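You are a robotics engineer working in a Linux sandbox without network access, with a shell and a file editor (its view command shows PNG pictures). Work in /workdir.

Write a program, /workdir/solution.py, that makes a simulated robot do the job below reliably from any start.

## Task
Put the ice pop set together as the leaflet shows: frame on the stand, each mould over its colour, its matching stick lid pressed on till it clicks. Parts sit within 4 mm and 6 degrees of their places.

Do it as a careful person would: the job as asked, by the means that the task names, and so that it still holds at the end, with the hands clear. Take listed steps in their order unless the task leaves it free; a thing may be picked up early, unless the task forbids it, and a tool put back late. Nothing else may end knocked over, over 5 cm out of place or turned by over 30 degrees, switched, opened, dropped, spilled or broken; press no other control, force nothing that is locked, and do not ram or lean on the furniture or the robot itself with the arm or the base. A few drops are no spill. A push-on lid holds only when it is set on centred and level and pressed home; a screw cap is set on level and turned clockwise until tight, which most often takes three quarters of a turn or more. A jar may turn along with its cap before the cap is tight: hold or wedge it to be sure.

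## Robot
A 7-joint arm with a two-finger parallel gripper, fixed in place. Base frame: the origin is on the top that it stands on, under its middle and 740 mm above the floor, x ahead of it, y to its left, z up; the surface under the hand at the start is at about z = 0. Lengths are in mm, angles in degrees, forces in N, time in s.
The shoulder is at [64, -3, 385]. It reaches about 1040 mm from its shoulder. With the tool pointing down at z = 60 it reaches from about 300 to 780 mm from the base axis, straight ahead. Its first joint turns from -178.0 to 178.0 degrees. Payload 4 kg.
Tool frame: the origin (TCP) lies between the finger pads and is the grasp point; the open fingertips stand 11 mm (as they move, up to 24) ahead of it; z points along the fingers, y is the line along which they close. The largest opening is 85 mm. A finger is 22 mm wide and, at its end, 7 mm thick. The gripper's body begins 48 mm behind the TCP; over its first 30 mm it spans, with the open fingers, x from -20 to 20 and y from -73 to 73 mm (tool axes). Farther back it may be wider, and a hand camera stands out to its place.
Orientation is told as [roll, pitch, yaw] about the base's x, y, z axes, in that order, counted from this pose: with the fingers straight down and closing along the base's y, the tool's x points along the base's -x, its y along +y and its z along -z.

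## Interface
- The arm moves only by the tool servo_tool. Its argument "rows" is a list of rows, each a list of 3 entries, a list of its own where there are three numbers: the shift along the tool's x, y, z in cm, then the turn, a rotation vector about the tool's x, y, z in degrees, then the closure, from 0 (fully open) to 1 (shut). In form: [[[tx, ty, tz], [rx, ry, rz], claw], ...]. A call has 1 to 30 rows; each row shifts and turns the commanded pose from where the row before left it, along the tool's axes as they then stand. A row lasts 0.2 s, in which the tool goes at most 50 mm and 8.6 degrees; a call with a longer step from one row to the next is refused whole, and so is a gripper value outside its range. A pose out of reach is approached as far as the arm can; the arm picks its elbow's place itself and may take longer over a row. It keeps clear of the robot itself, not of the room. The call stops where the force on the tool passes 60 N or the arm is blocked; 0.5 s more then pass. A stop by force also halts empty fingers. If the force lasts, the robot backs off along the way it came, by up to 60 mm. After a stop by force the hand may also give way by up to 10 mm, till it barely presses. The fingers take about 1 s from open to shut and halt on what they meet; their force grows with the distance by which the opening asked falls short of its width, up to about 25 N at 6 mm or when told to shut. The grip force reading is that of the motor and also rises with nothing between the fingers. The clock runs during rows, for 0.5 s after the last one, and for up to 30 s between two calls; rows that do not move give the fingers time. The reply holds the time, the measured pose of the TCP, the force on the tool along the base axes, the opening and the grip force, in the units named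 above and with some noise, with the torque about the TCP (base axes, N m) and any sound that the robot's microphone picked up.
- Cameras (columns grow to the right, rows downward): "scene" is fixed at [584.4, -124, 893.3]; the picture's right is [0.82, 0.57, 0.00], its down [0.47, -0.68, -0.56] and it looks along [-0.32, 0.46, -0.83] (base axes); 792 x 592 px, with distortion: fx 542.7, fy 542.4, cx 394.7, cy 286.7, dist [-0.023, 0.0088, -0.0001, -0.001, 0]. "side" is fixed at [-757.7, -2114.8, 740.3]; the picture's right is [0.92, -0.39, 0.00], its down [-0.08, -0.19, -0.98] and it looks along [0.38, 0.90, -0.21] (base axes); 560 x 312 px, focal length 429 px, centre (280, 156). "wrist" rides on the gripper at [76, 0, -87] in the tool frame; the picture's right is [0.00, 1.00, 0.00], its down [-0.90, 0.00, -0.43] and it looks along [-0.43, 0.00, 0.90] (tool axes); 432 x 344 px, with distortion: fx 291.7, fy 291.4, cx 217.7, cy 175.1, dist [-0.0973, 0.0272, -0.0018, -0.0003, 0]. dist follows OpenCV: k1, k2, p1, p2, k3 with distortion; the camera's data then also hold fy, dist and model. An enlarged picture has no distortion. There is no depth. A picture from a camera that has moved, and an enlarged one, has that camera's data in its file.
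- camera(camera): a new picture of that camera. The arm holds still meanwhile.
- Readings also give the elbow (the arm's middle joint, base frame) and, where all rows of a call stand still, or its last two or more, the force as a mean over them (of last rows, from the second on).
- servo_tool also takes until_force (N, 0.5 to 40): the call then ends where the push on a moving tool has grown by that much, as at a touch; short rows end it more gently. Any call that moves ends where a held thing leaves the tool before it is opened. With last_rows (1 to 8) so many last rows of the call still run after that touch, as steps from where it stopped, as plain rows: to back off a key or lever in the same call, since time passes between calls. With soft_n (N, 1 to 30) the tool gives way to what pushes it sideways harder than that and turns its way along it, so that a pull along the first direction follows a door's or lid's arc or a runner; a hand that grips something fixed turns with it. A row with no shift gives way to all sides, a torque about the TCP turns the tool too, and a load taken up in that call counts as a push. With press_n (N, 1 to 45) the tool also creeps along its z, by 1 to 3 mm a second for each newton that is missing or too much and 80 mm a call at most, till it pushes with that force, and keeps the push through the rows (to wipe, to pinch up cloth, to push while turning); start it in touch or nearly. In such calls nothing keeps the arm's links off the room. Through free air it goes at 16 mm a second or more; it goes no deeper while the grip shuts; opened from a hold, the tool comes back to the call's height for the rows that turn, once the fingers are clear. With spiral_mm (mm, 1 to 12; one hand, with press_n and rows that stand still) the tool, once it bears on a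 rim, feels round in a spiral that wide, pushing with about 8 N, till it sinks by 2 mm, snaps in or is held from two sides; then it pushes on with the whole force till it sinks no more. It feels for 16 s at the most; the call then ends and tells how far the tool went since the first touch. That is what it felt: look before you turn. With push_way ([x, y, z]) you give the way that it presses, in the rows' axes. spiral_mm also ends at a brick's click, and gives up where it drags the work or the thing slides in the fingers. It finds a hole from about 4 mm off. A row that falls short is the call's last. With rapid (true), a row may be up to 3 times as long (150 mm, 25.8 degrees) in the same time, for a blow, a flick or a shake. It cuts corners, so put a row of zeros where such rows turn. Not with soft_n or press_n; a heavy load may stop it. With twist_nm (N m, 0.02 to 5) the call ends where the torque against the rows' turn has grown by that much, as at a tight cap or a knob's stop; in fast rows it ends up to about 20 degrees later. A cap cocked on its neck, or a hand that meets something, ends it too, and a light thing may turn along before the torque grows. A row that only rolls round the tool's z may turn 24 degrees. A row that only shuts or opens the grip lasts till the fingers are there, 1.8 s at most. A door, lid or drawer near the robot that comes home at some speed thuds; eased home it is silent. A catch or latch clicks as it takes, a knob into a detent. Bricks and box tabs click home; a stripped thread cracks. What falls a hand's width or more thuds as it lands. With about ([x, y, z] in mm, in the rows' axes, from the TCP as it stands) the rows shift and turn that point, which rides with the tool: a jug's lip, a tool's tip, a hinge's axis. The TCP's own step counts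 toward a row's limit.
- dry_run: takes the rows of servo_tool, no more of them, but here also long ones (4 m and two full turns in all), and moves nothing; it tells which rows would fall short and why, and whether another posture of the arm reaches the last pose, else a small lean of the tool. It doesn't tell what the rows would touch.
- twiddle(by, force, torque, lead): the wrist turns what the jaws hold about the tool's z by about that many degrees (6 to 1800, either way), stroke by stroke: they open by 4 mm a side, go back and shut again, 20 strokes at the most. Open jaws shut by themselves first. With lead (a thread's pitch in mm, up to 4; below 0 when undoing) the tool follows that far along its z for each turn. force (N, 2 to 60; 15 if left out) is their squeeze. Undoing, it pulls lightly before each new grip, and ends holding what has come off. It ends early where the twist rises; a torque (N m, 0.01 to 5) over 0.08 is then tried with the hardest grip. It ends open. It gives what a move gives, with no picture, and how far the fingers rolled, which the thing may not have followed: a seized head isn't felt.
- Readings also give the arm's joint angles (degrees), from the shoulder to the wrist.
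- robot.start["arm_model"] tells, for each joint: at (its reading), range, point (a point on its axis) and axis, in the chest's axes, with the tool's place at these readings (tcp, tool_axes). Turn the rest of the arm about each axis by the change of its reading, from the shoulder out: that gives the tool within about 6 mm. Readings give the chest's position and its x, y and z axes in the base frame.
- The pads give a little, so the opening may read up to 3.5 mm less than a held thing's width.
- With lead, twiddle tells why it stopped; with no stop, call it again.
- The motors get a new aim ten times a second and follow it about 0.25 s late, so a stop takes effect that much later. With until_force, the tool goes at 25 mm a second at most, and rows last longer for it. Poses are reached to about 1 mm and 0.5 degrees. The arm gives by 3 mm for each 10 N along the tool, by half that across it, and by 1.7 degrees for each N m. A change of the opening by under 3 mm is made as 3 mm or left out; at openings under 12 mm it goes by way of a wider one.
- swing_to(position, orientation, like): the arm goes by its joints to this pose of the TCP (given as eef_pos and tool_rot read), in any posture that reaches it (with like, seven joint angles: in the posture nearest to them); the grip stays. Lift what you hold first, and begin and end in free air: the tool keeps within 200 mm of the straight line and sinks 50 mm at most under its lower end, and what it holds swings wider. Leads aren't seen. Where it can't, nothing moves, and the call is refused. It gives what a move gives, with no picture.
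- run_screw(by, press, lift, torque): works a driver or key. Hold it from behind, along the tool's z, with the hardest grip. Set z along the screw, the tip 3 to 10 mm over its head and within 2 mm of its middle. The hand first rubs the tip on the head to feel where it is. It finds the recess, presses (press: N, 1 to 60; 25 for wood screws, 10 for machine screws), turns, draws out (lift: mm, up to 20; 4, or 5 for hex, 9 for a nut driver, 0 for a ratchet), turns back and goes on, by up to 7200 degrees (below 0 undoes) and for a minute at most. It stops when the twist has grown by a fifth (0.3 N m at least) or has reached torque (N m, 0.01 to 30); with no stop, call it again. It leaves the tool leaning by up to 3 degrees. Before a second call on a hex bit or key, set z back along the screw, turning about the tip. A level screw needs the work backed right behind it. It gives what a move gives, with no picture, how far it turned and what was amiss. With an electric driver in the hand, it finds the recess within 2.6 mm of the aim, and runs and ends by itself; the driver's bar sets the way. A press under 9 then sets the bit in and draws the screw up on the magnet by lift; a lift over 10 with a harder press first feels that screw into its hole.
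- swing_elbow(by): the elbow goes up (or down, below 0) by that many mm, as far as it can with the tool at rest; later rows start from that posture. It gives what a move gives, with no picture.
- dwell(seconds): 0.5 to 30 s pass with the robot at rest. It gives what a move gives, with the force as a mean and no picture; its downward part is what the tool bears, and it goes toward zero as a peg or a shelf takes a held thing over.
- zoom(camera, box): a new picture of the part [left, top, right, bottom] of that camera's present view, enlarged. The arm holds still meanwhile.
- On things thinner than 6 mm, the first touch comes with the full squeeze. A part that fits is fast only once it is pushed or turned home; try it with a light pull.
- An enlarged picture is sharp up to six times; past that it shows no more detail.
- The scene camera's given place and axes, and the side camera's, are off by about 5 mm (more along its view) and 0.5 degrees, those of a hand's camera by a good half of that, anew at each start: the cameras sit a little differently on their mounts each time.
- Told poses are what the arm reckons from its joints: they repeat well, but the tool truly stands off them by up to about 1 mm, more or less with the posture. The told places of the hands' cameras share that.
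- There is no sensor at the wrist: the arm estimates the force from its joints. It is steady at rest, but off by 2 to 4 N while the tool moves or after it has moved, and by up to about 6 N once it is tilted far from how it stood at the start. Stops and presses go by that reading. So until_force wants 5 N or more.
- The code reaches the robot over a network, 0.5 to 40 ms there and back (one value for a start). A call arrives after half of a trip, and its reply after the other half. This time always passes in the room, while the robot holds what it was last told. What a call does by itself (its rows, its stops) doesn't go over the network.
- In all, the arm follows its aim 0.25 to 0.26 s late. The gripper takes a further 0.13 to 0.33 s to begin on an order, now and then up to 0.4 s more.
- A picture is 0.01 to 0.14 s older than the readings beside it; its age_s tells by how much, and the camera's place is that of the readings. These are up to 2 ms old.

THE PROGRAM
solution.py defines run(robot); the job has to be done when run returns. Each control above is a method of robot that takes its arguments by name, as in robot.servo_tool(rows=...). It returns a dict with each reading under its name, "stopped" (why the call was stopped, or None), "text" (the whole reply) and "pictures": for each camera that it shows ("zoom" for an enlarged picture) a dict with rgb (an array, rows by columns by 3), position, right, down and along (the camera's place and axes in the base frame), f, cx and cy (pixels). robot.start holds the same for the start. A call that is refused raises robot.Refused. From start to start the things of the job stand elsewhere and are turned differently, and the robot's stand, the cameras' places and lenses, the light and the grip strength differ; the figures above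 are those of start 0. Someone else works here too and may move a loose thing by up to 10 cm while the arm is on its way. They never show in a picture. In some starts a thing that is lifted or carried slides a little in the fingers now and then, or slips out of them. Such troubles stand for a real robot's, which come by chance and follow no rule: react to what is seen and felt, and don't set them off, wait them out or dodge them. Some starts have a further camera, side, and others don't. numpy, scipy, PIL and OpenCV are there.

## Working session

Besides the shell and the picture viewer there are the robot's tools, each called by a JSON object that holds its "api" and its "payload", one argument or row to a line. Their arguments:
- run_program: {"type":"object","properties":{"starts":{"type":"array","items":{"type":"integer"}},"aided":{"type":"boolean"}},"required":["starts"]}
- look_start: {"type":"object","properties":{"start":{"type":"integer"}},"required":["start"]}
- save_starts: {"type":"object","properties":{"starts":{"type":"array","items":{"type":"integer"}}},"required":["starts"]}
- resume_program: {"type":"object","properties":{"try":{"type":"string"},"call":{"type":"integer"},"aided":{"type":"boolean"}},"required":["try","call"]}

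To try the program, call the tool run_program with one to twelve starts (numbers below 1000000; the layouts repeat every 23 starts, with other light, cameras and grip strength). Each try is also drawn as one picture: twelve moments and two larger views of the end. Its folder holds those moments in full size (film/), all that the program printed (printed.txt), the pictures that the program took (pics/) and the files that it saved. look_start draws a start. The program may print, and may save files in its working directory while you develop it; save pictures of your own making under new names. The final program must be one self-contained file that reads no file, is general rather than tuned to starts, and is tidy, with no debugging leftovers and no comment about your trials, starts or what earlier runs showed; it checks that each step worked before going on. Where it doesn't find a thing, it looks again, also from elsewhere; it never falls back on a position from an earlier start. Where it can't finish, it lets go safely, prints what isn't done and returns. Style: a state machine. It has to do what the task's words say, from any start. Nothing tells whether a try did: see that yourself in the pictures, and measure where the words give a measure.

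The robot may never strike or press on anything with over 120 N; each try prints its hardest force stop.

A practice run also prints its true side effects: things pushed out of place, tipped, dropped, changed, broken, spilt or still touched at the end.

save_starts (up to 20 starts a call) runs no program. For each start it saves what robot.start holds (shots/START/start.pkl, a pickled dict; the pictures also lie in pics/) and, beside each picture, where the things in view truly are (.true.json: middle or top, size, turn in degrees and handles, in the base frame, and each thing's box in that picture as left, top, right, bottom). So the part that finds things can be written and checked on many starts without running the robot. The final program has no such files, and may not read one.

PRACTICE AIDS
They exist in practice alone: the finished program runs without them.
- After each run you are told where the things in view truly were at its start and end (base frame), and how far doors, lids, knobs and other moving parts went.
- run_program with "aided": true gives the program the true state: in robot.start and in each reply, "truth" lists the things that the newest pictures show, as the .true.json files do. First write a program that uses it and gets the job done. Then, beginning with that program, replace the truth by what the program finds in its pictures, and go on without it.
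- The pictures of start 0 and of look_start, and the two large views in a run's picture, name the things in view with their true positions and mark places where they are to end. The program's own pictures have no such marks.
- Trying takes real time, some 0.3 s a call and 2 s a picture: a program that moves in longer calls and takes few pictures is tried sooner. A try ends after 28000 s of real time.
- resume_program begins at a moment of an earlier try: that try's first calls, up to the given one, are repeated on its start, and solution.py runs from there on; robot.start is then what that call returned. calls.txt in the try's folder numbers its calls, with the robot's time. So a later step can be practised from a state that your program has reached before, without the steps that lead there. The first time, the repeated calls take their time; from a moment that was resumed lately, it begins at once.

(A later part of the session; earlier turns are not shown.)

```bash
cd /workdir; cat src/00_head.py src/10_shapes.py
```

```text
"""Put the ice pop set together: frame on the stand, moulds over their colours, lids clicked on.

Parts are found by fitting their shapes to the cameras' pictures. The hand camera is calibrated on
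the stand's colour patches. A planner picks grips that the arm can reach without touching anything;
a part that cannot go to its place in one grip is first set down nearby and taken anew.
Lengths are in mm, angles in degrees, forces in N. Poses are 4 x 4 matrices in the base frame.
"""
import dataclasses
import functools
import itertools
import math

import cv2
import numpy as np
from scipy.spatial.transform import Rotation

# ------------------------------------------------------------------------------------ geometry

UP = np.array([0.0, 0.0, 1.0])
TOOL_DOWN = np.diag([-1.0, 1.0, -1.0])


def pose(rotation=None, position=(0, 0, 0)):
    T = np.eye(4)
    if rotation is not None:
        T[:3, :3] = rotation
    T[:3, 3] = position
    return T


def shift(x=0.0, y=0.0, z=0.0):
    return pose(None, (x, y, z))


def rotation_of(vector):
    return cv2.Rodrigues(np.radians(np.asarray(vector, float)))[0]


def vector_of(rotation):
    return Rotation.from_matrix(rotation).as_rotvec(degrees=True)


def turn(x=0.0, y=0.0, z=0.0):
    return pose(rotation_of((x, y, z)))


def nudge(step):
    """The small motion given by three shifts and a rotation vector."""
    return pose(rotation_of(step[3:]), step[:3])


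def inverse(T):
    return pose(T[:3, :3].T, -T[:3, :3].T @ T[:3, 3])


def apply(T, points):
    return np.asarray(points, float) @ T[:3, :3].T + T[:3, 3]


def unit(v):
    return v / (np.linalg.norm(v, axis=-1, keepdims=True) + 1e-12)


def wrap(angle):
    return (angle + 180.0) % 360.0 - 180.0


def angle_between(a, b):
    return math.degrees(math.acos(max(-1.0, min(1.0, float(unit(a) @ unit(b))))))


def heading(v):
    return math.degrees(math.atan2(v[1], v[0]))


def towards(azimuth):
    return np.array([math.cos(math.radians(azimuth)), math.sin(math.radians(azimuth)), 0.0])


def gap(A, B):
    """Distance and angle between two poses."""
    cosine = (np.trace(A[:3, :3].T @ B[:3, :3]) - 1) / 2
    return np.linalg.norm(A[:3, 3] - B[:3, 3]), math.degrees(math.acos(max(-1.0, min(1.0, cosine))))


def levelled(T):
    """The pose with its z axis made upright."""
    return pose(rotation_of((0, 0, heading(T[:3, 0]))), T[:3, 3])


def nearest_twin(T, other):
    """All parts look the same after half a turn: the one of the two poses that is nearer to other."""
    return T if T[:3, 0] @ other[:3, 0] >= 0 else T @ turn(z=180)


class Box:
    """A block between two corners, given in the axes of a pose."""

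    def __init__(self, low, high, T=None):
        low, high = np.asarray(low, float), np.asarray(high, float)
        self.half = (high - low) / 2
        self.T = (np.eye(4) if T is None else T) @ pose(None, (low + high) / 2)

    def moved(self, T):
        return Box(-self.half, self.half, T @ self.T)

    def local(self, points):
        return (points - self.T[:3, 3]) @ self.T[:3, :3]

    def distance(self, points):
        beyond = np.abs(self.local(points)) - self.half
        return np.linalg.norm(np.maximum(beyond, 0), axis=-1) + np.minimum(beyond.max(axis=-1), 0)

    def hides(self, eye, points, margin=1.0):
        """Which of the points have this block between them and the eye."""
        start = self.local(eye)
        way = self.local(points) - start
        way[np.abs(way) < 1e-9] = 1e-9
        a, b = (-self.half - margin - start) / way, (self.half + margin - start) / way
        enter, leave = np.minimum(a, b).max(axis=1), np.maximum(a, b).min(axis=1)
        return (enter < leave) & (leave > 0) & (enter < 1 - 2 * margin / np.linalg.norm(way, axis=1))

    def corners(self):
        return apply(self.T, np.array(list(itertools.product((-1, 1), repeat=3))) * self.half)

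    def skin(self, spacing):
        """Points that cover the block's surface."""
        axes = [np.linspace(-h, h, max(2, math.ceil(2 * h / spacing) + 1)) for h in self.half]
        grid = np.stack(np.meshgrid(*axes, indexing="ij"), axis=-1).reshape(-1, 3)
        return apply(self.T, grid[(np.abs(grid) >= self.half - 1e-6).any(axis=1)])


def hidden_by(boxes, eye, points):
    hidden = np.zeros(len(points), bool)
    for box in boxes:
        hidden |= box.hides(eye, points)
    return hidden



def clearance(points, boxes, enough=20.0):
    """The least distance between the points and the blocks; more than enough is not told apart."""
    least, low, high = enough, points.min(axis=0), points.max(axis=0)
    for box in boxes:
        middle, extent = box.T[:3, 3], np.abs(box.T[:3, :3]) @ box.half + least
        if (middle + extent > low).all() and (middle - extent < high).all():
            near = points[points[:, 2] < middle[2] + extent[2]]
            near = near[(np.abs(near - middle) < extent).all(axis=1)]
            if len(near):
                least = min(least, box.distance(near).min())
                if least < 0:
                    break
    return least

# -------------------------------------------------------------------------- shapes of the parts
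# Each has its x along its wide side and its z up as it is put together.

SLOTS = [(x, y) for y in (36.0, -36.0) for x in (-68.0, 0.0, 68.0)]
PINS = [(x, y) for x in (-108.0, 108.0) for y in (-52.0, 52.0)]
FRAME_SEAT = 44.0       # the seated frame's top face over the stand's plate
PIN_TOP = 50.0
MOULD_HEIGHT = 85.0
STICK_LENGTH = 61.0     # from the underside of a lid's flange
STEP_ORDER = ("yellow", "orange", "red", "purple", "blue", "green")     # as in the leaflet


def rounded(half_x, half_y, radius, z=0.0, steps=5):
    """The corners of a rounded rectangle, anticlockwise."""
    ring = []
    for quarter, (sx, sy) in enumerate(((1, 1), (-1, 1), (-1, -1), (1, -1))):
        for a in np.radians(90 * quarter + np.linspace(0, 90, steps)):
            ring.append((sx * (half_x - radius) + radius * math.cos(a),
                         sy * (half_y - radius) + radius * math.sin(a), z))
    return np.array(ring)


def rounded_block(half_x, half_y, low, high, radius):
    rings = []
    for a in np.radians((0, 45, 90)):
        inset, rise = radius * (1 - math.cos(a)), radius * (1 - math.sin(a))
        for z in (low + rise, high - rise):
            rings.append(rounded(half_x - inset, half_y - inset, radius - inset, z, 3))
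    return np.unique(np.vstack(rings).round(3), axis=0)


def along_ring(ring, spacing):
    """Evenly spaced points on a closed polygon, and the polygon's direction at each."""
    closed = np.vstack([ring, ring[:1]])
    run = np.r_[0, np.cumsum(np.linalg.norm(np.diff(closed, axis=0), axis=1))]
    at = np.linspace(0, run[-1], max(8, int(run[-1] / spacing)), endpoint=False) + 0.01
    side = np.searchsorted(run, at) - 1
    way = unit(closed[side + 1] - closed[side])
    return closed[side] + way * (at - run[side])[:, None], way


def rims(rings, spacing, hole):
    """Edges of a flat face that looks along z: points, and the way off the face at each."""
    points, ways = (np.vstack(v) for v in zip(*(along_ring(ring, spacing) for ring in rings)))
    return points, np.cross(ways, UP) * (-1 if hole else 1)


def sharp_rims(edges, eye):
    """Those edges of a face whose wall is turned away from the eye, so that they show sharply."""
    points, off = edges
    sight = unit(eye - points)
    keep = ((sight * off).sum(axis=1) < 0.03) & (sight[:, 2] > 0.25)
    return points[keep], np.cross(UP, off[keep]), off[keep]


class Stand:
    """Its origin is the middle of the plate's top. What is fitted are the six colour patches."""
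    centre = np.zeros(3)
    posts = [Box((x - 7, y - 7, 0), (x + 7, y + 7, 38)) for x, y in PINS]
    pins = [Box((x - 3.5, y - 3.5, 38), (x + 3.5, y + 3.5, PIN_TOP)) for x, y in PINS]
    plate = Box((-120, -65, -8), (120, 65, 0))

    def __init__(self, slots):
        self.slots = slots
        around = np.linspace(0, 2 * math.pi, 40, endpoint=False)
        c, s = np.cos(around), np.sin(around)
        patch = np.c_[26 * c, 16 * s, 0 * c] / ((c ** 4 + s ** 4) ** 0.25)[:, None]
        self.patches = {colour: rims([patch + (*at, 0)], 5, False) for colour, at in slots.items()}

    def outlines(self, eye, spacing, colour):
        return [(points, np.cross(UP, off), off, patch) for patch, (points, off) in self.patches.items()]


class Leaflet:
    """The leaning card. Its origin is the middle of its front edge; x points to its back."""
    centre = np.zeros(3)
    corners = np.array([[0, 210, 0], [0, -210, 0], [185, -210, 265], [185, 210, 265]], float)
    face = turn(y=-heading((185, 265)))
    boxes = [Box((0, -212, -12), (325, 212, 2), face), Box((0, -212, 0), (195, 212, 4)),
             Box((100, -212, 0), (195, 212, 140)), Box((170, -212, 0), (195, 212, 265))]

    def outlines(self, eye, spacing, colour):
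        points, way = along_ring(self.corners, 8.0)
        return [(points, way, np.cross(self.face[:3, 2], way) * -1, None)]


# A part's holds are the ways to take it: the turn of the jaws from its thin side, the width there,
# the height, and a cost. Its rests are the attitudes in which it can lie. entry is how far above
# its place it is clear of what receives it.

class Frame:
    """Its origin is the middle of the plate's top face."""
    name, entry = "frame", 12.0
    centre = np.zeros(3)
    handle = Box((-38, -6, 0), (38, 6, 18))
    boxes = ([Box((-118, a, -6), (118, b, 0)) for a, b in ((-62, -48), (-24, 24), (48, 62))]
             + [Box((a, -62, -6), (b, 62, 0)) for a, b in ((-118, -90), (-46, -22), (22, 46), (90, 118))] + [handle])
    skin = np.vstack([Box((-118, -62, -6), (118, 62, 0)).skin(9), handle.skin(9)])
    edges = [np.vstack(v) for v in zip(
        rims([rounded(22.25, 12.25, 5.2) + (x, y, 0) for x, y in SLOTS], 3.5, True),
        rims([rounded(4.25, 4.25, 4.24) + (x, y, 0) for x, y in PINS], 3.0, True),
        rims([rounded(118, 62, 0.5)], 6.0, False))]
    holds = [(0, 12, 13.0, 0)]
    rests = [np.eye(4)]

    def outlines(self, eye, spacing, colour):
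        points, way, off = sharp_rims(self.edges, eye)
        shown = ~self.handle.hides(eye, points)
        return [(points[shown], way[shown], off[shown], None)]


class Solid:
    """A coloured part made of convex pieces, each given by its corner points."""
    pieces = []
    centre = np.zeros(3)

    def outlines(self, eye, spacing, colour):
        ahead = unit(self.centre - eye)
        across = unit(np.cross(ahead, np.eye(3)[np.abs(ahead).argmin()]))
        axes = np.c_[across, np.cross(ahead, across), ahead]

        def flat(points):
            seen = (points - eye) @ axes
            return (seen[:, :2] / seen[:, 2:] * np.linalg.norm(self.centre - eye)).astype(np.float32)

        rings = [piece[cv2.convexHull(flat(piece), returnPoints=False)[:, 0]] for piece in self.pieces]
        found = []
        for ring in rings:
            points, way = along_ring(ring, spacing)
            keep = np.linalg.norm(np.cross(way, unit(points - eye)), axis=1) > 0.2
            for other in rings:
                if other is not ring:
                    border = flat(other)
                    keep &= np.array([cv2.pointPolygonTest(border, p.tolist(), True) < -1.2 for p in flat(points)])
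            found.append((points[keep], way[keep], (points - ring.mean(axis=0))[keep]))
        return [(*(np.vstack(v) for v in zip(*found)), colour)]


class Mould(Solid):
    """Its origin is the middle of its foot."""
    name, entry = "mould", FRAME_SEAT
    centre = np.array([0, 0, MOULD_HEIGHT / 2])
    pieces = [np.vstack([rounded(18.7, 8.7, 4.5), rounded(20.5, 10.5, 5.5, 2.8), rounded(22, 12, 5.8, MOULD_HEIGHT)])]
    boxes = [Box((-22, -12, 0), (22, 12, MOULD_HEIGHT))]
    skin = boxes[0].skin(8)
    mouth = rims([rounded(19.4, 9.5, 4.5, MOULD_HEIGHT)], 1.3, True)
    holds = [(0, 24, 72.5, 0), (90, 44, 72.5, 14), (0, 23, 45, 30), (90, 43, 45, 30), (0, 22, 20, 36), (90, 42, 20, 36)]
    rests = [np.eye(4), turn(x=89), turn(y=89), turn(x=180)]

    def outlines(self, eye, spacing, colour):
        """Seen at a grazing angle the glossy walls lose their colour; then only the near end counts."""
        (points, way, off, _), = super().outlines(eye, spacing, colour)
        near_end = points[:, 2] > MOULD_HEIGHT - 0.5 if eye[2] > 0 else points[:, 2] < 3
        keep = near_end | (np.abs(unit(eye - points)[:, 2]) < 0.82)
        return [(points[keep], way[keep], off[keep], colour), (*sharp_rims(self.mouth, eye), None)]


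class Lid(Solid):
    """Its origin is the middle of the flange's underside, which comes to lie on the mould's rim."""
    name, entry = "lid", STICK_LENGTH
    centre = np.array([0, 0, 5.0])
    pieces = [rounded_block(13, 6, 0, 33, 2.8), rounded_block(25, 15, -0.5, 3, 1.2),
              rounded_block(18.3, 8.3, -8, 1, 1.4), rounded_block(6, 1.5, -STICK_LENGTH, -6, 1.2)]
    boxes = [Box(piece.min(axis=0), piece.max(axis=0)) for piece in pieces]
    skin = np.vstack([box.skin(7) for box in boxes])
    holds = [(0, 12, 16.0, 0), (90, 26, 16.0, 12), (0, 12, 24.0, 20), (90, 26, 24.0, 26), (90, 50, 2.0, 45), (0, 30, 2.0, 45)]
    rests = [np.eye(4), turn(x=102.5), turn(x=73.5), turn(y=107.5), turn(y=69)]


LEAFLET, FRAME, MOULD, LID = Leaflet(), Frame(), Mould(), Lid()
```

```bash
cd /workdir; cat src/20_vision.py
```

```text
# -------------------------------------------------------------------------------------- vision

# colour: lowest and highest hue, least saturation
COLOURS = {"red": (-16, 11, 0.42), "orange": (13, 35, 0.42), "yellow": (38, 66, 0.36),
           "green": (90, 160, 0.27), "blue": (203, 240, 0.38), "purple": (252, 305, 0.27)}


def white_balance(rgb):
    """Gains that make the picture's nearly grey things grey."""
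    pixels = cv2.blur(rgb.astype(np.float32), (5, 5))[::3, ::3].reshape(-1, 3)
    gain = np.ones(3, np.float32)
    for limit in (0.28, 0.18, 0.1):
        tinted = pixels * gain
        top = tinted.max(axis=1)
        grey = pixels[(top - tinted.min(axis=1) < limit * top) & (top > 50) & (top < 235)]
        if len(grey) > 200:
            gain = 1 / np.median(grey / grey.mean(axis=1, keepdims=True), axis=0)
    return gain


class Camera:
    """What is learnt about one camera: its colour cast and how it sits off its told place."""

    def __init__(self):
        self.mount = np.eye(4)
        self.gains = []


def told_place(picture):
    u, _, v = np.linalg.svd(np.c_[picture["right"], picture["down"], picture["along"]])
    return pose(u @ v, picture["position"])


class View:
    """One picture, taken from the place told. screens are blocks that hid things, such as the fingers."""

    def __init__(self, picture, camera, told, screens=()):
        camera.gains.append(white_balance(picture["rgb"]))
        self.camera, self.told, self.screens = camera, told, list(screens)
        self.rgb = picture["rgb"].astype(np.float32) * np.mean(camera.gains, axis=0).astype(np.float32)
        self.size = np.array(self.rgb.shape[1::-1])
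        self.focal = np.array([picture["f"], picture.get("fy", picture["f"])])
        self.middle = np.array([picture["cx"], picture["cy"]]) - 0.5
        self.dist = np.asarray(picture.get("dist", np.zeros(5)), float)
        self.masks = self.colour_masks()

    def colour_masks(self):
        hue, saturation, value = cv2.split(cv2.cvtColor(cv2.GaussianBlur(self.rgb, (0, 0), 0.8), cv2.COLOR_RGB2HSV))
        hue = np.where(hue > 330, hue - 360, hue)
        vivid = saturation * value > 13
        masks = {colour: vivid & (hue >= low) & (hue <= high) & (saturation > least)
                 for colour, (low, high, least) in COLOURS.items()}
        masks["orange"] &= saturation > np.minimum(0.72, 0.64 + 0.035 * (hue - 27))     # wood is paler
        return {colour: mask.astype(np.float32) for colour, mask in masks.items()}

    @property
    def T(self):
        return self.told @ self.camera.mount

    @property
    def eye(self):
        return self.T[:3, 3]

    def project(self, points):
        seen = apply(inverse(self.T), points)
        x, y = np.moveaxis(np.clip(seen[..., :2] / np.maximum(seen[..., 2:], 1e-3), -3, 3), -1, 0)
        k1, k2, p1, p2, k3 = self.dist
        r2 = x * x + y * y
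        bend = 1 + r2 * (k1 + r2 * (k2 + r2 * k3))
        return np.stack([x * bend + 2 * p1 * x * y + p2 * (r2 + 2 * x * x),
                         y * bend + p1 * (r2 + 2 * y * y) + 2 * p2 * x * y], axis=-1) * self.focal + self.middle

    def ray(self, pixel):
        flat = ((np.asarray(pixel, float) - self.middle) / self.focal).reshape(1, 1, 2)
        return unit(self.T[:3, :3] @ np.r_[cv2.undistortPoints(flat, np.eye(3), self.dist).ravel(), 1])

    def on_level(self, pixel, z):
        """Where a pixel's ray meets the height z, or None."""
        ray = self.ray(pixel)
        return self.eye + ray * (z - self.eye[2]) / ray[2] if ray[2] < -0.15 and self.eye[2] > z else None

    def inside(self, pixels, border=0):
        return ((pixels >= border) & (pixels <= self.size - 1 - border)).all(axis=-1)

    def shows(self, points, screens=(), border=4):
        """Which points lie in the picture with nothing known in front of them."""
        return self.inside(self.project(points), border) & ~hidden_by([*self.screens, *screens], self.eye, points)

    def scale(self, point):
        """Pixels per mm at a point."""
        return self.focal[0] / max(30.0, (point - self.eye) @ self.T[:3, 2])

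    @staticmethod
    def sample(image, pixels):
        grid = np.asarray(pixels, np.float32)
        flat = grid if grid.ndim == 3 else grid[None]
        values = cv2.remap(image, flat[..., 0], flat[..., 1], cv2.INTER_LINEAR, borderMode=cv2.BORDER_REPLICATE)
        return values if grid.ndim == 3 else values[0]

    def paint(self, pieces, grow=0):
        """The mask of convex pieces, each given by its corner points."""
        mask = np.zeros(self.rgb.shape[:2], np.uint8)
        for corners in pieces:
            if (apply(inverse(self.T), corners)[:, 2] > 20).all():
                hull = cv2.convexHull(np.round(self.project(corners) * 8).astype(np.int32))
                cv2.fillConvexPoly(mask, hull, 1, shift=3)
        return cv2.dilate(mask, np.ones((2 * grow + 1,) * 2, np.uint8)) if grow else mask

    def blobs(self, mask, least=12):
        """Middle and area of each patch in a mask, the largest first."""
        tidy = cv2.morphologyEx(mask.astype(np.uint8), cv2.MORPH_OPEN, np.ones((3, 3), np.uint8))
        _, _, stats, middles = cv2.connectedComponentsWithStats(tidy)
        found = [(middle, area) for middle, area in zip(middles[1:], stats[1:, cv2.CC_STAT_AREA]) if area >= least]
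        return sorted(found, key=lambda blob: -blob[1])

    def find_edges(self, pixels, normals, reach, colour):
        """Along each normal, where the colour ends or, with no colour, where it gets darker."""
        offsets = np.arange(-math.ceil(reach) - 5, math.ceil(reach) + 5.1, 0.5)
        grid = pixels[:, None] + offsets[None, :, None] * normals[:, None]
        rgb = self.sample(self.rgb, grid)
        signal = self.sample(self.masks[colour], grid) if colour else np.log(rgb.mean(axis=2) + 12)
        total = np.cumsum(signal, axis=1)
        places = np.arange(9, len(offsets) - 9)
        drop = (total[:, places - 1] - total[:, places - 5] - total[:, places + 4] + total[:, places]) / 4
        best = (np.minimum(drop, 1) * (1 - 0.25 * np.abs(offsets[places]) / (reach + 1))).argmax(axis=1)
        rows, at = np.arange(len(pixels)), places[best]
        found = drop[rows, best] > (0.5 if colour else 0.17)
        contrast = rgb[rows, at - 5] - rgb[rows, at + 5]
        if colour:
            contrast -= 0.7 * contrast.mean(axis=1, keepdims=True)
        profile = (rgb * contrast[:, None]).sum(axis=2)
        near = at[:, None] + np.arange(-4, 5)
        slope = profile[rows[:, None], near - 2] - profile[rows[:, None], near + 2]
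        peak = slope[:, 1:-1].argmax(axis=1) + 1
        a, b, c = (slope[rows, peak + k] for k in (-1, 0, 1))
        fine = np.clip(0.5 * (a - c) / np.minimum(a - 2 * b + c, -1e-6), -1, 1)
        return pixels + (offsets[at + peak - 4] + 0.5 * fine)[:, None] * normals, found


class Match:
    """A shape's outline as one view should show it, and the edges found near that.

    kin are blocks of the same colour, in front of which the outline cannot be made out.
    """

    def __init__(self, view, shape, T, colour, reach, screens=(), kin=()):
        self.view, self.scale = view, view.scale(apply(T, shape.centre))
        self.total = self.tested = 0
        found = [(np.zeros((0, 3)), np.zeros((0, 2)), np.zeros((0, 2)))]
        for points, way, off, tint in shape.outlines(apply(inverse(T), view.eye), max(2.0, 3 / self.scale), colour):
            self.total += len(points)
            shown = view.shows(apply(T, points), screens)
            if not shown.any():
                continue
            points, way, off = points[shown], way[shown], unit(off[shown])
            world = apply(T, points)
            pixels = view.project(world)
            normals = unit(view.project(apply(T, points + 0.2 * way)) - pixels) @ [[0, -1], [1, 0]]
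            outward = view.project(apply(T, points + 0.2 * off)) - pixels
            normals *= np.where((normals * outward).sum(axis=1) < 0, -1, 1)[:, None]
            edges, good = view.find_edges(pixels, normals, min(25.0, max(1.5, reach * self.scale)), tint)
            blended = np.zeros(len(points), bool)
            if kin and tint:
                blended = hidden_by(kin, view.eye, 3 * world - 2 * view.eye)
                blended &= view.sample(view.masks[tint], pixels + 3.5 * normals) > 0.5
            self.tested += (~blended).sum()
            found.append((points[good & ~blended], normals[good & ~blended], edges[good & ~blended]))
        self.points, self.normals, self.edges = (np.vstack(v) for v in zip(*found))

    def misses(self, T):
        return ((self.view.project(apply(T, self.points)) - self.edges) * self.normals).sum(axis=1)

    def agreement(self, T):
        """The number of outline points that an edge bears out."""
        return np.exp(-0.5 * self.misses(T) ** 2 / (0.8 ** 2 + (0.5 * self.scale) ** 2)).sum()


def solve(misses, step, spread, slack):
    """Robust least squares for step, held towards zero with the given spread."""
    for _ in range(4):
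        miss = misses(step)
        slopes = np.array([(misses(step + 0.01 * e) - miss) / 0.01 for e in np.eye(len(step))]).T
        weight = 0.4 / (1 + (miss / slack) ** 2) ** 2
        step = step - np.linalg.solve((slopes.T * weight) @ slopes + np.diag(1 / spread ** 2),
                                      (slopes.T * weight) @ miss + step / spread ** 2)
    return step


class Fit:
    """The pose near a guess at which a shape agrees best with the views.

    spread tells how far the guess may be off: three shifts and three turns, along axes.
    support is the share of the visible outline that was found, and seen the share that was visible.
    """

    def __init__(self, shape, guess, views, colour, spread, reach=6.0, axes=None, screens=(), kin=()):
        pivot = pose(axes, apply(guess, shape.centre))
        rest = inverse(pivot) @ guess
        step, matches = np.zeros(6), []
        for span in (reach, reach * 0.6, reach * 0.3, 1.0):
            matches = [Match(view, shape, pivot @ nudge(step) @ rest, colour, span, screens, kin) for view in views]
            slack = np.concatenate([np.full(len(m.points), max(1.2, span * m.scale)) for m in matches])
            if len(slack) >= 8:
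                step = solve(lambda s: np.concatenate([m.misses(pivot @ nudge(s) @ rest) for m in matches]),
                             step, np.asarray(spread, float), slack)
        self.T = pivot @ nudge(step) @ rest
        self.points = sum(m.agreement(self.T) for m in matches)
        self.support = self.points / max(12, sum(m.tested for m in matches))
        self.seen = max(m.tested / max(1, m.total) for m in matches)


def calibrate(camera, stand, T, views):
    """Find the hand camera's true place together with the stand's pose."""
    pivot = pose(None, T[:3, 3])
    rest = inverse(pivot) @ T
    spread = np.array([20, 20, 1, 0.1, 0.1, 5, 4, 4, 4, 0.3, 0.3, 0.3])
    step = np.zeros(12)

    def placed(s):
        camera.mount = nudge(s[6:])
        return pivot @ nudge(s[:6]) @ rest

    for span in (10, 7, 4, 2, 1):
        matches = [Match(view, stand, placed(step), None, span) for view in views]
        slack = np.concatenate([np.full(len(m.points), max(1.5, span * m.scale)) for m in matches])
        step = solve(lambda s: np.concatenate([m.misses(placed(s)) for m in matches]), step, spread, slack)
    T = placed(step)
    return T, sum(m.agreement(T) for m in matches) / max(1, sum(m.tested for m in matches))


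def find_stand(view, height):
    """The stand's pose and which colour lies in which slot, from six patches on a grid."""
    spots = []
    for colour, mask in view.masks.items():
        for middle, area in view.blobs(mask)[:8]:
            point = view.on_level(middle, height)
            if point is not None and np.linalg.norm(point) < 1100:
                size = area / view.scale(point) ** 2 / abs(view.ray(middle)[2]) * (view.ray(middle) @ view.T[:3, 2])
                if 700 < size < 2400:
                    spots.append((colour, point))
    best = (9.0, None, None)
    for (_, a), (_, b) in itertools.combinations(spots, 2):
        if abs(np.linalg.norm(a - b) - 136) < 12:
            for row in (36, -36):
                T = pose(rotation_of((0, 0, heading(b - a))), (a + b) / 2) @ shift(y=row)
                errors, slots = [], {}
                for slot in SLOTS:
                    error, colour = min((np.linalg.norm(p - apply(T, (*slot, 0))), c) for c, p in spots)
                    errors.append(error)
                    slots[colour] = slot
                if len(slots) == len(SLOTS) and max(errors) < best[0]:
                    best = (max(errors), T, slots)
    return best[1:]


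def frame_guesses(view, height, around, span=420, cell=3.0):
    """Likely poses of the frame lying level: the picture, seen from above, is matched with its pattern."""
    steps = np.arange(-span, span, cell)
    plan = np.stack([*np.meshgrid(around[0] + steps, around[1] + steps), np.full((len(steps),) * 2, height)], axis=-1)
    pixels = view.project(plan)
    pale = view.sample(view.rgb, pixels).min(axis=2)
    pale = np.where(view.inside(pixels), pale, np.median(view.rgb)).astype(np.float32)
    reach = np.arange(-48, 49) * cell
    spots = np.stack([*np.meshgrid(reach, reach), np.zeros((len(reach),) * 2)], axis=-1)
    guesses = []
    for yaw in range(0, 180, 4):
        x, y = np.abs(np.moveaxis(apply(turn(z=-yaw), spots)[..., :2], -1, 0))
        window = (np.abs(y - 36) < 12) & ((x < 22) | (np.abs(x - 68) < 22))
        white = (x < 118) & (y < 62) & ~window
        border = (x < 127) & (y < 71) & ~white & ~window
        pattern = white / white.sum() - 0.5 * window / window.sum() - 0.5 * border / border.sum()
        scores = cv2.filter2D(pale, -1, pattern.astype(np.float32))
        for _ in range(3):
            _, score, _, (column, row) = cv2.minMaxLoc(scores)
            guesses.append((score, pose(rotation_of((0, 0, yaw)), plan[row, column])))
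            cv2.circle(scores, (column, row), 12, -1e3, -1)
    distinct = []
    for _, T in sorted(guesses, key=lambda guess: -guess[0]):
        if all(gap(T, other)[0] > 25 for other in distinct):
            distinct.append(T)
    return distinct[:5]



def find_leaflet(views, around):
    """The leaflet's pose, sought along the edge of the board."""
    fits = [Fit(LEAFLET, around @ shift(y=y), views, None, (10, 12, 0.1, 0.1, 0.1, 2), 14) for y in range(-140, 141, 14)]
    return max(fits, key=lambda fit: fit.points)


class Stain:
    """Where a view shows a colour that none of the known convex pieces accounts for."""

    def __init__(self, view, colour, known):
        self.view = view
        self.open = 1 - view.paint(known + [box.corners() for box in view.screens], 2)
        self.mask = view.masks[colour].astype(np.uint8) * self.open
        self.blobs = view.blobs(self.mask)[:5]

    def compare(self, shape, poses):
        """For each pose: how well its silhouette overlaps the stain, and the step in pixels onto it."""
        centre = apply(poses[0], shape.centre)
        middle, reach = self.view.project(centre), 75 * self.view.scale(centre)
        low = np.clip(middle - reach, 0, self.view.size - 2).astype(int)
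        high = np.clip(middle + reach, low + 2, self.view.size).astype(int)
        mask, free = (image[low[1]:high[1], low[0]:high[0]] for image in (self.mask, self.open))
        stain = cv2.moments(mask, True)
        outlines = [np.round((self.view.project(np.array([apply(T, piece) for T in poses])) - low) * 8).astype(np.int32)
                    for piece in shape.pieces]
        overlaps, steps = np.zeros(len(poses)), np.zeros((len(poses), 2))
        for k in range(len(poses)):
            drawn = np.zeros(mask.shape, np.uint8)
            for corners in outlines:
                cv2.fillConvexPoly(drawn, cv2.convexHull(corners[k]), 1, shift=3)
            drawn &= free
            moments = cv2.moments(drawn, True)
            if min(moments["m00"], stain["m00"]) > 10:
                overlaps[k] = cv2.countNonZero(drawn & mask) / cv2.countNonZero(drawn | mask)
                steps[k] = [stain[m] / stain["m00"] - moments[m] / moments["m00"] for m in ("m10", "m01")]
        return overlaps, steps


def meeting_points(stains):
    """Places where the rays of two views' blobs meet, those of the largest blobs first."""
    found = []
    for one, other in itertools.combinations(stains, 2):
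        for (pixel_a, area_a), (pixel_b, area_b) in itertools.product(one.blobs, other.blobs):
            a, b = one.view.ray(pixel_a), other.view.ray(pixel_b)
            if angle_between(a, b) > 10:
                s, t = np.linalg.lstsq(np.c_[a, -b], other.view.eye - one.view.eye, rcond=None)[0]
                p, q = one.view.eye + s * a, other.view.eye + t * b
                area = min(area_a / one.view.scale(p) ** 2, area_b / other.view.scale(q) ** 2)
                if np.linalg.norm(p - q) < 25 and -25 < p[2] < 170 and 150 < area < 7000:
                    found.append((area / (10 + np.linalg.norm(p - q)), (p + q) / 2))
    distinct = []
    for _, point in sorted(found, key=lambda meeting: -meeting[0]):
        if all(np.linalg.norm(point - other) > 30 for other in distinct):
            distinct.append(point)
    return distinct[:3]


def silhouette_guesses(shape, stains, centre, attitudes):
    """The few attitudes about a place whose silhouettes suit the stains best."""
    stains = [stain for stain in stains if stain.view.shows(centre[None])[0]] or stains
    poses = [shift(*centre) @ A @ shift(*-shape.centre) for A in attitudes]
    slopes = np.vstack([(stain.view.project(centre + np.eye(3)) - stain.view.project(centre)).T for stain in stains])
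    for _ in range(2):
        overlaps, steps = zip(*(stain.compare(shape, poses) for stain in stains))
        moves = np.hstack(steps) @ np.linalg.pinv(slopes, rcond=0.05).T
        poses = [shift(*np.clip(move, -20, 20)) @ T for move, T in zip(moves, poses)]
    distinct = []
    for k in np.argsort(-np.mean(overlaps, axis=0))[:20]:
        if all(min(gap(poses[k], twin)[1] for twin in (T, T @ turn(z=180))) > 25 for T in distinct):
            distinct.append(poses[k])
    return distinct[:5]
```

```bash
cd /workdir; cat src/30_arm.py src/40_world.py
```

```text
# ------------------------------------------------------------------------ the hand and the arm

SHOULDER = np.array([60.0, 0.0, 385.0])
UPPER_ARM, FOREARM, HAND_LENGTH = 421.0, 314.0, 309.5
WIDEST = 85.3


class Setback(Exception):
    """A step did not work; the state machine recovers and tries anew."""


def fingertip(width):
    """How far the fingertips stand ahead of the TCP."""
    return math.sqrt(57 ** 2 - (width / 2 - 5) ** 2) - 32.4


def finger_boxes(width):
    """The fingers and the palm at an opening, in the tool's axes."""
    tip, inner = fingertip(width), width / 2
    knee, root = np.array([0, inner + 26, tip - 52]), np.array([0, 63, -88])
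    link = pose(rotation_of((heading((knee - root)[1:]), 0, 0)), root)
    finger = [Box((-11, inner, tip - 38), (11, inner + 7, tip)),
              Box((-7.5, inner + 7, tip - 42), (7.5, inner + 14, tip - 6.5)),
              Box((-19, inner, tip - 60), (19, inner + 32, tip - 40)),
              Box((-14, -6, -6), (14, np.linalg.norm(knee - root), 6), link)]
    return finger + [box.moved(turn(z=180)) for box in finger] + [Box((-20, -36, -85), (20, 36, -48))]


@functools.cache
def hand_skin(width):
    """Points that cover the whole hand with its camera, in the tool's axes."""
    body = [Box((-38, -42, -140), (38, 42, -80)), Box((-40, -40, -HAND_LENGTH - 40), (40, 40, -140)),
            Box((-54, -15, -122), (-32, 15, -82)), Box((66, -14, -115), (100, 14, -80)),
            Box((35, -48, -175), (80, 48, -125))]
    return np.vstack([box.skin(7.5 if box.half.min() < 5 else 13) for box in finger_boxes(width)]
                     + [box.skin(20) for box in body])


def posture(T):
    """A tool pose in the arm's terms: the wrist's azimuth and radius, the TCP's height, the tool's
    lean about two level axes, and its spin, which is zero with the camera on the far side."""
    wrist = T[:3, 3] - HAND_LENGTH * T[:3, 2] - SHOULDER
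    rotation = rotation_of((0, 0, -heading(wrist))) @ T[:3, :3]
    lean = unit(np.cross(-UP, rotation[:, 2])) * angle_between(-UP, rotation[:, 2])
    spin = heading(rotation_of(-lean) @ rotation[:, 0])
    return np.array([heading(wrist), math.hypot(*wrist[:2]), T[2, 3], lean[0], lean[1], spin])


def pose_of(azimuth, radius, height, lean_x, lean_y, spin):
    """The tool pose that belongs to a posture."""
    T = turn(z=azimuth) @ turn(lean_x, lean_y) @ turn(z=spin + 180) @ pose(TOOL_DOWN)
    T[:3, 3] = SHOULDER + radius * towards(azimuth) + HAND_LENGTH * T[:3, 2]
    T[2, 3] = height
    return T


def strain(T):
    """How awkward a tool pose is for the arm; infinite where it is out of reach."""
    line = T[:3, 3] - HAND_LENGTH * T[:3, 2] - SHOULDER
    span = np.linalg.norm(line)
    if not 250 < span < 727 or math.hypot(*line[:2]) < 170 or abs(heading(line)) > 110:
        return math.inf
    along = (UPPER_ARM ** 2 - FOREARM ** 2 + span ** 2) / (2 * span)
    elbow = unit(line) * along + unit(UP - line * line[2] / span ** 2) * math.sqrt(UPPER_ARM ** 2 - along ** 2)
    spin = abs(posture(T)[5])
    if angle_between(line - elbow, T[:3, 2]) > 108 or spin > 135:
        return math.inf
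    return 0.4 * max(0, span - 695) + 0.3 * max(0, 270 - span) + 0.02 * spin + 0.3 * max(0, spin - 100)


def lifted(T, rise):
    return shift(z=rise) @ T


def glide(A, B, step, turn_step=7.5):
    """Poses on a straight line from A to B."""
    distance, angle = gap(A, B)
    count = max(1, math.ceil(distance / step), math.ceil(angle / turn_step))
    way, spin = B[:3, 3] - A[:3, 3], vector_of(A[:3, :3].T @ B[:3, :3])
    return [pose(A[:3, :3] @ rotation_of(spin * k / count), A[:3, 3] + way * k / count) for k in range(1, count + 1)]


def swing(A, B, step=40.0, turn_step=7.5):
    """Poses from A to B on which the wrist goes round the shoulder and does not wind up."""
    start, end = posture(A), posture(B)
    count = 4
    while True:
        poses = [pose_of(*(start + (end - start) * k / count)) for k in range(count + 1)]
        longest = np.max([np.divide(gap(a, b), (step, turn_step)) for a, b in itertools.pairwise(poses)])
        if longest <= 1:
            return poses[1:]
        count = math.ceil(count * longest)


class Arm:
    """The robot's motions. aim is the commanded pose and T the measured one."""

    def __init__(self, robot):
        self.robot, self.claw, self.heard = robot, 0.0, ""
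        self.read(robot.start)
        self.aim = self.T

    def read(self, reply):
        rotation = Rotation.from_euler("xyz", reply["tool_rot"], degrees=True).as_matrix()
        self.T = pose(rotation @ TOOL_DOWN, reply["eef_pos"])
        self.width, self.joints = reply["grip_width"], reply["joint angles"]
        self.force = np.array(reply.get("mean force", reply["force"]), float)
        self.heard += str(reply.get("heard", ""))
        self.reply = reply

    def send(self, poses, **options):
        """Go through the poses; tells whether the motion was stopped on the way."""
        for first in range(0, len(poses), 30):
            rows = []
            for T in poses[first:first + 30]:
                step, self.aim = inverse(self.aim) @ T, T
                rows.append([(step[:3, 3] / 10).tolist(), vector_of(step[:3, :3]).tolist(), self.claw])
            self.read(self.robot.servo_tool(rows=rows, **options))
            if self.reply["stopped"]:
                self.aim = self.T
                return True
        return False

    def move(self, poses):
        """A motion through free air."""
        trust = 0.7 if gap(self.aim, poses[-1])[0] > 100 else 0.3
        stopped = self.send(poses)
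        distance, angle = gap(self.aim, self.T)
        if stopped or distance > 4 or angle > 2:
            self.aim = self.T
            raise Setback("the arm did not get to its pose")
        drift = vector_of(self.aim[:3, :3].T @ self.T[:3, :3])
        self.aim = pose(self.aim[:3, :3] @ rotation_of(0.25 * drift),
                        self.aim[:3, 3] + trust * (self.T[:3, 3] - self.aim[:3, 3]))

    def feel_down(self, target, force=7.0):
        """Go to a pose, but stop at a touch; tells whether there was one."""
        return self.send(glide(self.aim, target, 5.0), until_force=force)

    def feel_around(self, force, radius):
        """Bear down and feel round for a hole."""
        way = (self.aim[:3, :3].T @ -UP).tolist()
        self.send([self.aim] * 2, press_n=force, spiral_mm=radius, push_way=way)
        self.aim = self.T

    def open(self, width):
        self.claw = float(np.clip(1 - width / WIDEST, 0, 1))
        if abs(self.width - width) > 2:
            self.send([self.aim])

    def close(self):
        self.claw = 1.0
        self.send([self.aim])

    def screens(self):
        return [box.moved(self.T) for box in finger_boxes(self.width)]


# ------------------------------------------------------------------------------ what is where

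BOARD_TOP = 14.0
STAND_TOP = 22.0
HIGHEST_PART = 118.0    # of a loose part that is not yet on the stand
TABLE_AND_ROBOT = [Box((-2000, -2000, -50), (2000, 2000, 0)), Box((-130, -190, 0), (135, 190, 105)),
                   Box((-10, -70, 0), (130, 70, 450))]
EXACT = (4, 4, 0.3, 0.2, 0.2, 4)        # spreads for a fit: a part that can only slide and turn
LOOSE = (8, 8, 8, 10, 10, 10)           # a part that may lie in any way


class Part:
    """A loose part. T is its pose, or None while it has to be looked for; last is where it last was."""

    def __init__(self, shape, colour=None):
        self.shape, self.colour = shape, colour
        self.name = f"{colour} {shape.name}" if colour else shape.name
        self.T = self.last = None
        self.done, self.setbacks = False, 0

    def lose(self):
        if self.T is not None:
            self.T, self.last = None, self.T

    def boxes(self):
        return [] if self.T is None else [box.moved(self.T) for box in self.shape.boxes]

    def middle(self):
        return apply(self.last if self.T is None else self.T, self.shape.centre)


class World:
    """The table with the board, its fittings, the stand and the parts.

    The board's pose has its origin on the table, x towards the leaflet and y towards the moulds.
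    """

    def __init__(self):
        self.stand = self.stand_pose = self.board = self.leaflet = None
        self.fittings = []
        self.frame = Part(FRAME)
        self.moulds = {colour: Part(MOULD, colour) for colour in STEP_ORDER}
        self.lids = {colour: Part(LID, colour) for colour in STEP_ORDER}
        self.parts = [self.frame, *self.moulds.values(), *self.lids.values()]

    def lay_out(self):
        """The board and what is fixed to it, from the stand, whose orange patch is on the leaflet's side."""
        across = self.stand_pose[:3, 1] * np.sign(self.stand.slots["orange"][1])
        self.board = shift(*self.stand_pose[:2, 3]) @ turn(z=heading(across)) @ shift(x=75)
        blocks = [((-180, -410, 0), (180, 410, BOARD_TOP)), ((-92, -362, 0), (132, -193, 72))]
        blocks += [((45, y - 5, 0), (165, y + 5, 22)) for y in (-34, 34)]
        blocks += [((x - 17, y - 27, 0), (x + 17, y + 27, 32)) for x in (-55, 20, 95) for y in (235, 320)]
        self.fittings = [Box(low, high, self.board) for low, high in blocks]

    def floor(self, point):
        x, y, _ = np.abs(apply(inverse(self.board), point))
        return BOARD_TOP if x < 180 and y < 410 else 0.0

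    def obstacles(self, *without):
        boxes = TABLE_AND_ROBOT + self.fittings
        if self.stand is not None:
            boxes += [box.moved(self.stand_pose) for box in (Stand.plate, *Stand.posts, *Stand.pins)]
        if self.leaflet is not None:
            boxes += [box.moved(self.leaflet) for box in LEAFLET.boxes]
        elif self.board is not None:
            boxes += [box.moved(self.board @ shift(x=195, y=y)) for box in LEAFLET.boxes for y in (-100, 100)]
        return boxes + [box for part in self.parts if part not in without for box in part.boxes()]

    def patch(self, colour):
        x, y = self.stand.slots[colour]
        return Box((x - 26, y - 16, -1), (x + 26, y + 16, 0), self.stand_pose)

    def kin(self, part):
        """Blocks for the other things of a part's colour."""
        if part.colour is None:
            return []
        others = [other for other in self.parts if other.colour == part.colour and other is not part]
        return [self.patch(part.colour)] + [box for other in others for box in other.boxes()]

    def stain(self, part, view):
        known = [box.corners() for box in self.kin(part)]
        if self.leaflet is not None:
            known.append(apply(self.leaflet, LEAFLET.corners))
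        return Stain(view, part.colour, known)

    def goal(self, part):
        """A part's place, on the part that receives it."""
        if part is self.frame:
            return self.stand_pose @ shift(z=FRAME_SEAT)
        if part.shape is LID:
            return self.moulds[part.colour].T @ shift(z=MOULD_HEIGHT)
        T = nearest_twin(levelled(self.frame.T), self.stand_pose) @ shift(*self.stand.slots[part.colour])
        T[2, 3] = self.stand_pose[2, 3]
        return T

    def fit(self, part, guess, views, spread, reach=6.0, axes=None):
        centre = apply(guess, part.shape.centre)
        facing = [view for view in views if view.inside(view.project(centre), -10)] or views[:1]
        screens = [box for box in self.obstacles(part) if box.distance(centre) < 220]
        return Fit(part.shape, guess, facing, part.colour, spread, reach, axes, screens, self.kin(part))

    def settle(self, part, fit, views):
        """The fit made exact, where the part evidently rests in one of its steady attitudes."""
        centre = apply(fit.T, part.shape.centre)
        for rest, twin in itertools.product(part.shape.rests, (np.eye(4), turn(z=180))):
            up = fit.T[:3, :3] @ (rest @ twin)[2, :3]
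            if angle_between(up, UP) < 8:
                T = shift(*centre) @ turn(*unit(np.cross(up, UP)) * angle_between(up, UP)) @ shift(*-centre) @ fit.T
                corners = np.vstack(part.shape.pieces) if part.colour else part.shape.skin
                lowest = apply(T, corners)[:, 2].min()
                levels = [self.floor(centre), STAND_TOP, STAND_TOP + FRAME_SEAT - 6]
                level = min(levels if part.shape is not LID or T[2, 2] < 0.9 else [19.0], key=lambda z: abs(z - lowest))
                if abs(level - lowest) < 6:
                    settled = self.fit(part, lifted(T, level - lowest), views, EXACT, 4)
                    if settled.points > 0.85 * fit.points:
                        return settled
        return fit

    def recognise(self, part, views, anyhow=False):
        """Find a part in views from different sides; anyhow allows for any attitude."""
        if part is self.frame:
            guesses = [T for z in ((28, 66, 46) if anyhow else (28,)) for T in frame_guesses(views[0], z, self.board[:3, 3])]
            fits = [self.fit(part, T, views, LOOSE, 12) for T in guesses]
            fits = [self.fit(part, fit.T, views, LOOSE) for fit in sorted(fits, key=lambda fit: -fit.points)[:3]]
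        else:
            attitudes = [turn(z=yaw) @ rest for rest in part.shape.rests
                         for yaw in range(0, 180 if abs(rest[2, 2]) > 0.9 else 360, 15)]
            if anyhow:
                attitudes += [pose(R) for R in Rotation.random(700, rng=0).as_matrix()]
            stains = [self.stain(part, view) for view in views]
            guesses = [T for centre in meeting_points(stains) for T in silhouette_guesses(part.shape, stains, centre, attitudes)]
            fits = [self.fit(part, T, views, LOOSE, 8) for T in guesses + ([] if part.last is None else [part.last])]
            if fits and part.shape is MOULD:
                T = max(fits, key=lambda fit: fit.points * fit.support).T
                fits = [self.fit(part, guess, views, LOOSE, 4) for guess in (T, T @ shift(z=MOULD_HEIGHT) @ turn(x=180))]
        fits = [self.settle(part, fit, views) for fit in sorted(fits, key=lambda fit: -fit.points * fit.support)[:2]]
        best = max(fits, key=lambda fit: fit.points * fit.support, default=None)
        if best is not None and best.support > 0.62 and best.seen > 0.4:
            part.T = best.T
        return part.T is not None

    def covered(self, part):
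        """A mould under its lid hardly shows; the lid's pose vouches for it."""
        return part.shape is MOULD and self.lids[part.colour].done

    def notice_changes(self, view, held=None):
        """Give up the pose of each coloured part that a view should show but does not."""
        for part in self.parts:
            if part.colour and part.T is not None and part is not held and not self.covered(part):
                box = part.shape.boxes[0]
                points = Box(-0.6 * box.half, 0.6 * box.half, part.T @ box.T).skin(8)
                shown = view.shows(points, self.obstacles(part))
                if shown.mean() > 0.5 and view.sample(view.masks[part.colour], view.project(points[shown])).mean() < 0.4:
                    part.lose()
```

```bash
cd /workdir; cat src/50_plan.py
```

```text
# ------------------------------------------------------------------------------------ planning

HOVER = 45.0            # the hand stops this far above a grip to look again
RELEASE_GAP = 9         # by this much the jaws open to let go


@dataclasses.dataclass(eq=False)
class Grip:
    """T is the tool's pose in the part's axes; firm grips are fit for the last step of a part."""
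    T: np.ndarray
    width: int
    cost: float
    firm: bool


@dataclasses.dataclass
class Move:
    """One carry: take with the tool at pick, jaws first at opening; set the part down at target."""
    grip: Grip
    pick: np.ndarray
    opening: int
    target: np.ndarray
    final: bool
    cost: float


@functools.cache
def grips(shape):
    """All grips on a shape, with the tool leaning about the line along which the jaws close."""
    found = []
    leans = (0, 8, 16, 24, 32, 40, 50, 60, 75, 90, 105, 120, 135, 145, 160, 180) if shape is not FRAME else (0, 8, 16)
    for (across, width, height, cost), lean, depth in itertools.product(shape.holds, leans, (11.5, 9, 6.5, 4, 1.5)):
        for side, flip in itertools.product({lean, -lean}, (0, 180)):
            T = turn(z=across + flip) @ shift(z=height) @ turn(y=side) @ pose(TOOL_DOWN) @ shift(z=depth - fingertip(width))
            if clearance(apply(T, hand_skin(width + 6)), shape.boxes, 2) > 1.2:
                firm = cost < 15 and lean <= 32 and depth > 5
                found.append(Grip(T, width, cost + 0.6 * min(lean, 60) + 0.1 * lean + 2.5 * (11.5 - depth), firm))
    return sorted(found, key=lambda grip: grip.cost)


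def route(A, B, skin, obstacles, margin=14.0):
    """The lowest way from A to B, as three legs (up, across, down), or None."""
    heights = sorted((A[2, 3], B[2, 3]))
    for height in [heights[0], *np.arange(heights[0] + 16, heights[1], 24), *np.arange(heights[1], 520, 16)]:
        top_a, top_b = (lifted(T, max(0.0, height - T[2, 3])) for T in (A, B))
        if min(clearance(apply(T, skin), obstacles, margin) for T in (top_a, top_b)) < margin:
            continue
        way = swing(top_a, top_b, 16, 4)
        spans = [np.linalg.norm(T[:3, 3] - HAND_LENGTH * T[:3, 2] - SHOULDER) for T in [top_a, *way]]
        if max(spans) > 731:
            return None
        if min(spans) > 246 and clearance(np.vstack([apply(T, skin) for T in way]), obstacles, margin) >= margin:
            legs = [(A, top_a, glide), (top_a, top_b, swing), (top_b, B, glide)]
            return [path(start, end, 40) for start, end, path in legs if max(gap(start, end)) > 0.05]
    return None


def loaded_skin(shape, grip_pose, width):
    return np.vstack([hand_skin(width), apply(inverse(grip_pose), shape.skin)])


class Planner:
    """Finds the next carry for one part."""

    def __init__(self, world, part):
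        self.world, self.part = world, part
        self.obstacles = world.obstacles(part)
        self.loose = [box for other in world.parts if other is not part and other.colour for box in other.boxes()]
        self.goal = world.goal(part)

    def effort(self, T, width, opening, rise):
        """The cost of coming down from rise to T and working the jaws there; infinite if it cannot be done."""
        if T[2, 2] > -0.25 or abs(T[2, 1]) > 0.6:
            return math.inf
        cost = strain(T) + strain(lifted(T, rise)) + 0.5 * max(0.0, angle_between(T[:3, 2], -UP) - 50)
        if cost == math.inf:
            return cost
        points = np.vstack([apply(T, hand_skin(width))]
                           + [apply(lifted(T, z), hand_skin(opening)) for z in (0, 12, 28, 50, rise)])
        if clearance(points, self.obstacles, 2) < 1.5:
            return math.inf
        return cost + 3 * (8 - clearance(points, self.loose, 8))

    def picks(self, P, skews):
        """The ways to take the part at P: cost, grip, tool pose and opening. With a skew, closing turns the part."""
        found = []
        for grip, skew in itertools.product(grips(self.part.shape), skews):
            if len(found) >= 60:
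                break
            T = P @ grip.T
            touch = apply(T, (0, 0, 15))
            T = shift(*touch) @ turn(z=skew) @ shift(*-touch) @ T
            for spare, penalty in ((22, 0), (14, 5), (9, 14)) if skew == 0 else ((36, abs(skew)),):
                opening = min(84, grip.width + spare)
                cost = self.effort(T, grip.width, opening, 90)
                if cost < math.inf:
                    found.append((cost + grip.cost + penalty, grip, T, opening))
                    break
        return found

    def best(self, picks, targets, final, promising=lambda target: True):
        """The cheapest move with one of the picks to one of the targets, which come with their costs."""
        best = None
        rise = self.part.shape.entry + 25
        for (cost, grip, pick, opening), (extra, target) in sorted(itertools.product(picks, targets),
                                                                   key=lambda pair: pair[0][0] + pair[1][0]):
            if best is not None and cost + extra > best.cost - 8:
                break
            place = target @ grip.T
            cost += extra + self.effort(place, grip.width, grip.width + RELEASE_GAP, rise)
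            if cost < (math.inf if best is None else best.cost) and promising(target):
                skin = loaded_skin(self.part.shape, grip.T, grip.width)
                if route(pick, lifted(place, rise - 12), skin, self.obstacles):
                    best = Move(grip, pick, opening, target, final, cost)
        return best

    def spots(self):
        """Free places on the board, with their costs."""
        board, found = self.world.board, []
        things = [box for box in self.obstacles if box.corners()[:, 2].max() > BOARD_TOP + 1]
        for x, y in itertools.product(range(-135, 136, 15), range(-360, 361, 15)):
            point = apply(board, (x, y, BOARD_TOP))
            room = clearance(point[None] + (0, 0, 6), things, 75)
            if room > 38:
                away = abs(np.linalg.norm(point[:2] - SHOULDER[:2]) - 500)
                found.append((75 - room + 0.04 * away + 0.02 * np.linalg.norm(point - self.part.middle()), point))
        distinct = []
        for cost, point in sorted(found, key=lambda spot: spot[0]):
            if all(np.linalg.norm(point - other) > 50 for _, other in distinct):
                distinct.append((cost, point))
        return distinct[:5]

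    def set_downs(self, rest):
        """Poses in which the part can be left on the board in a steady attitude, with their costs."""
        shape, found = self.part.shape, []
        corners = apply(rest, np.vstack(shape.pieces))
        base = shift(*-(corners.min(axis=0) + corners.max(axis=0))[:2] / 2, -corners[:, 2].min()) @ rest
        for (cost, point), yaw in itertools.product(self.spots, range(0, 360, 30)):
            T = shift(*point) @ turn(z=yaw + heading(self.world.board[:3, 0])) @ base
            if clearance(apply(lifted(T, 6), shape.skin), self.obstacles, 5) > 3:
                found.append((cost, T))
        return found

    def onwards(self, picks):
        """A move to the part's place or, failing that, one that stands it upright for a firm grip."""
        twins = [(0, self.goal), (0, self.goal @ turn(z=180))]
        move = self.best([pick for pick in picks if pick[1].firm], twins, True)
        if move is None and self.part.shape is MOULD:
            move = self.best(picks, self.set_downs(np.eye(4)), False, self.finishable)
        if move is None and self.part.shape is LID:
            move = self.best(picks, [(0, lifted(T, 7)) for _, T in twins], False)
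        return move

    def finishable(self, P):
        return any(self.effort(P @ grip.T, grip.width, grip.width + 22, 90) < 15
                   for grip in grips(self.part.shape) if grip.cost == 0)

    def next_move(self):
        """Onwards if that can be done; else the part is laid down where it can be taken better."""
        picks = self.picks(self.part.T, (0,))
        move = self.onwards(picks)
        if move is not None or self.part.shape is FRAME:
            return move
        lying = [target for rest in self.part.shape.rests if abs(rest[2, 2]) < 0.9 for target in self.set_downs(rest)]
        outlooks = {}

        def outlook(P):
            if id(P) not in outlooks:
                following = self.onwards(self.picks(P, (0,)))
                outlooks[id(P)] = math.inf if following is None else following.cost
            return outlooks[id(P)]

        picks = picks or self.picks(self.part.T, (-12, 12, -24, 24))
        return (self.best(picks, lying, False, lambda P: len(outlooks) < 12 and outlook(P) < 100)
                or self.best(picks, lying, False, lambda P: outlook(P) < math.inf))
```

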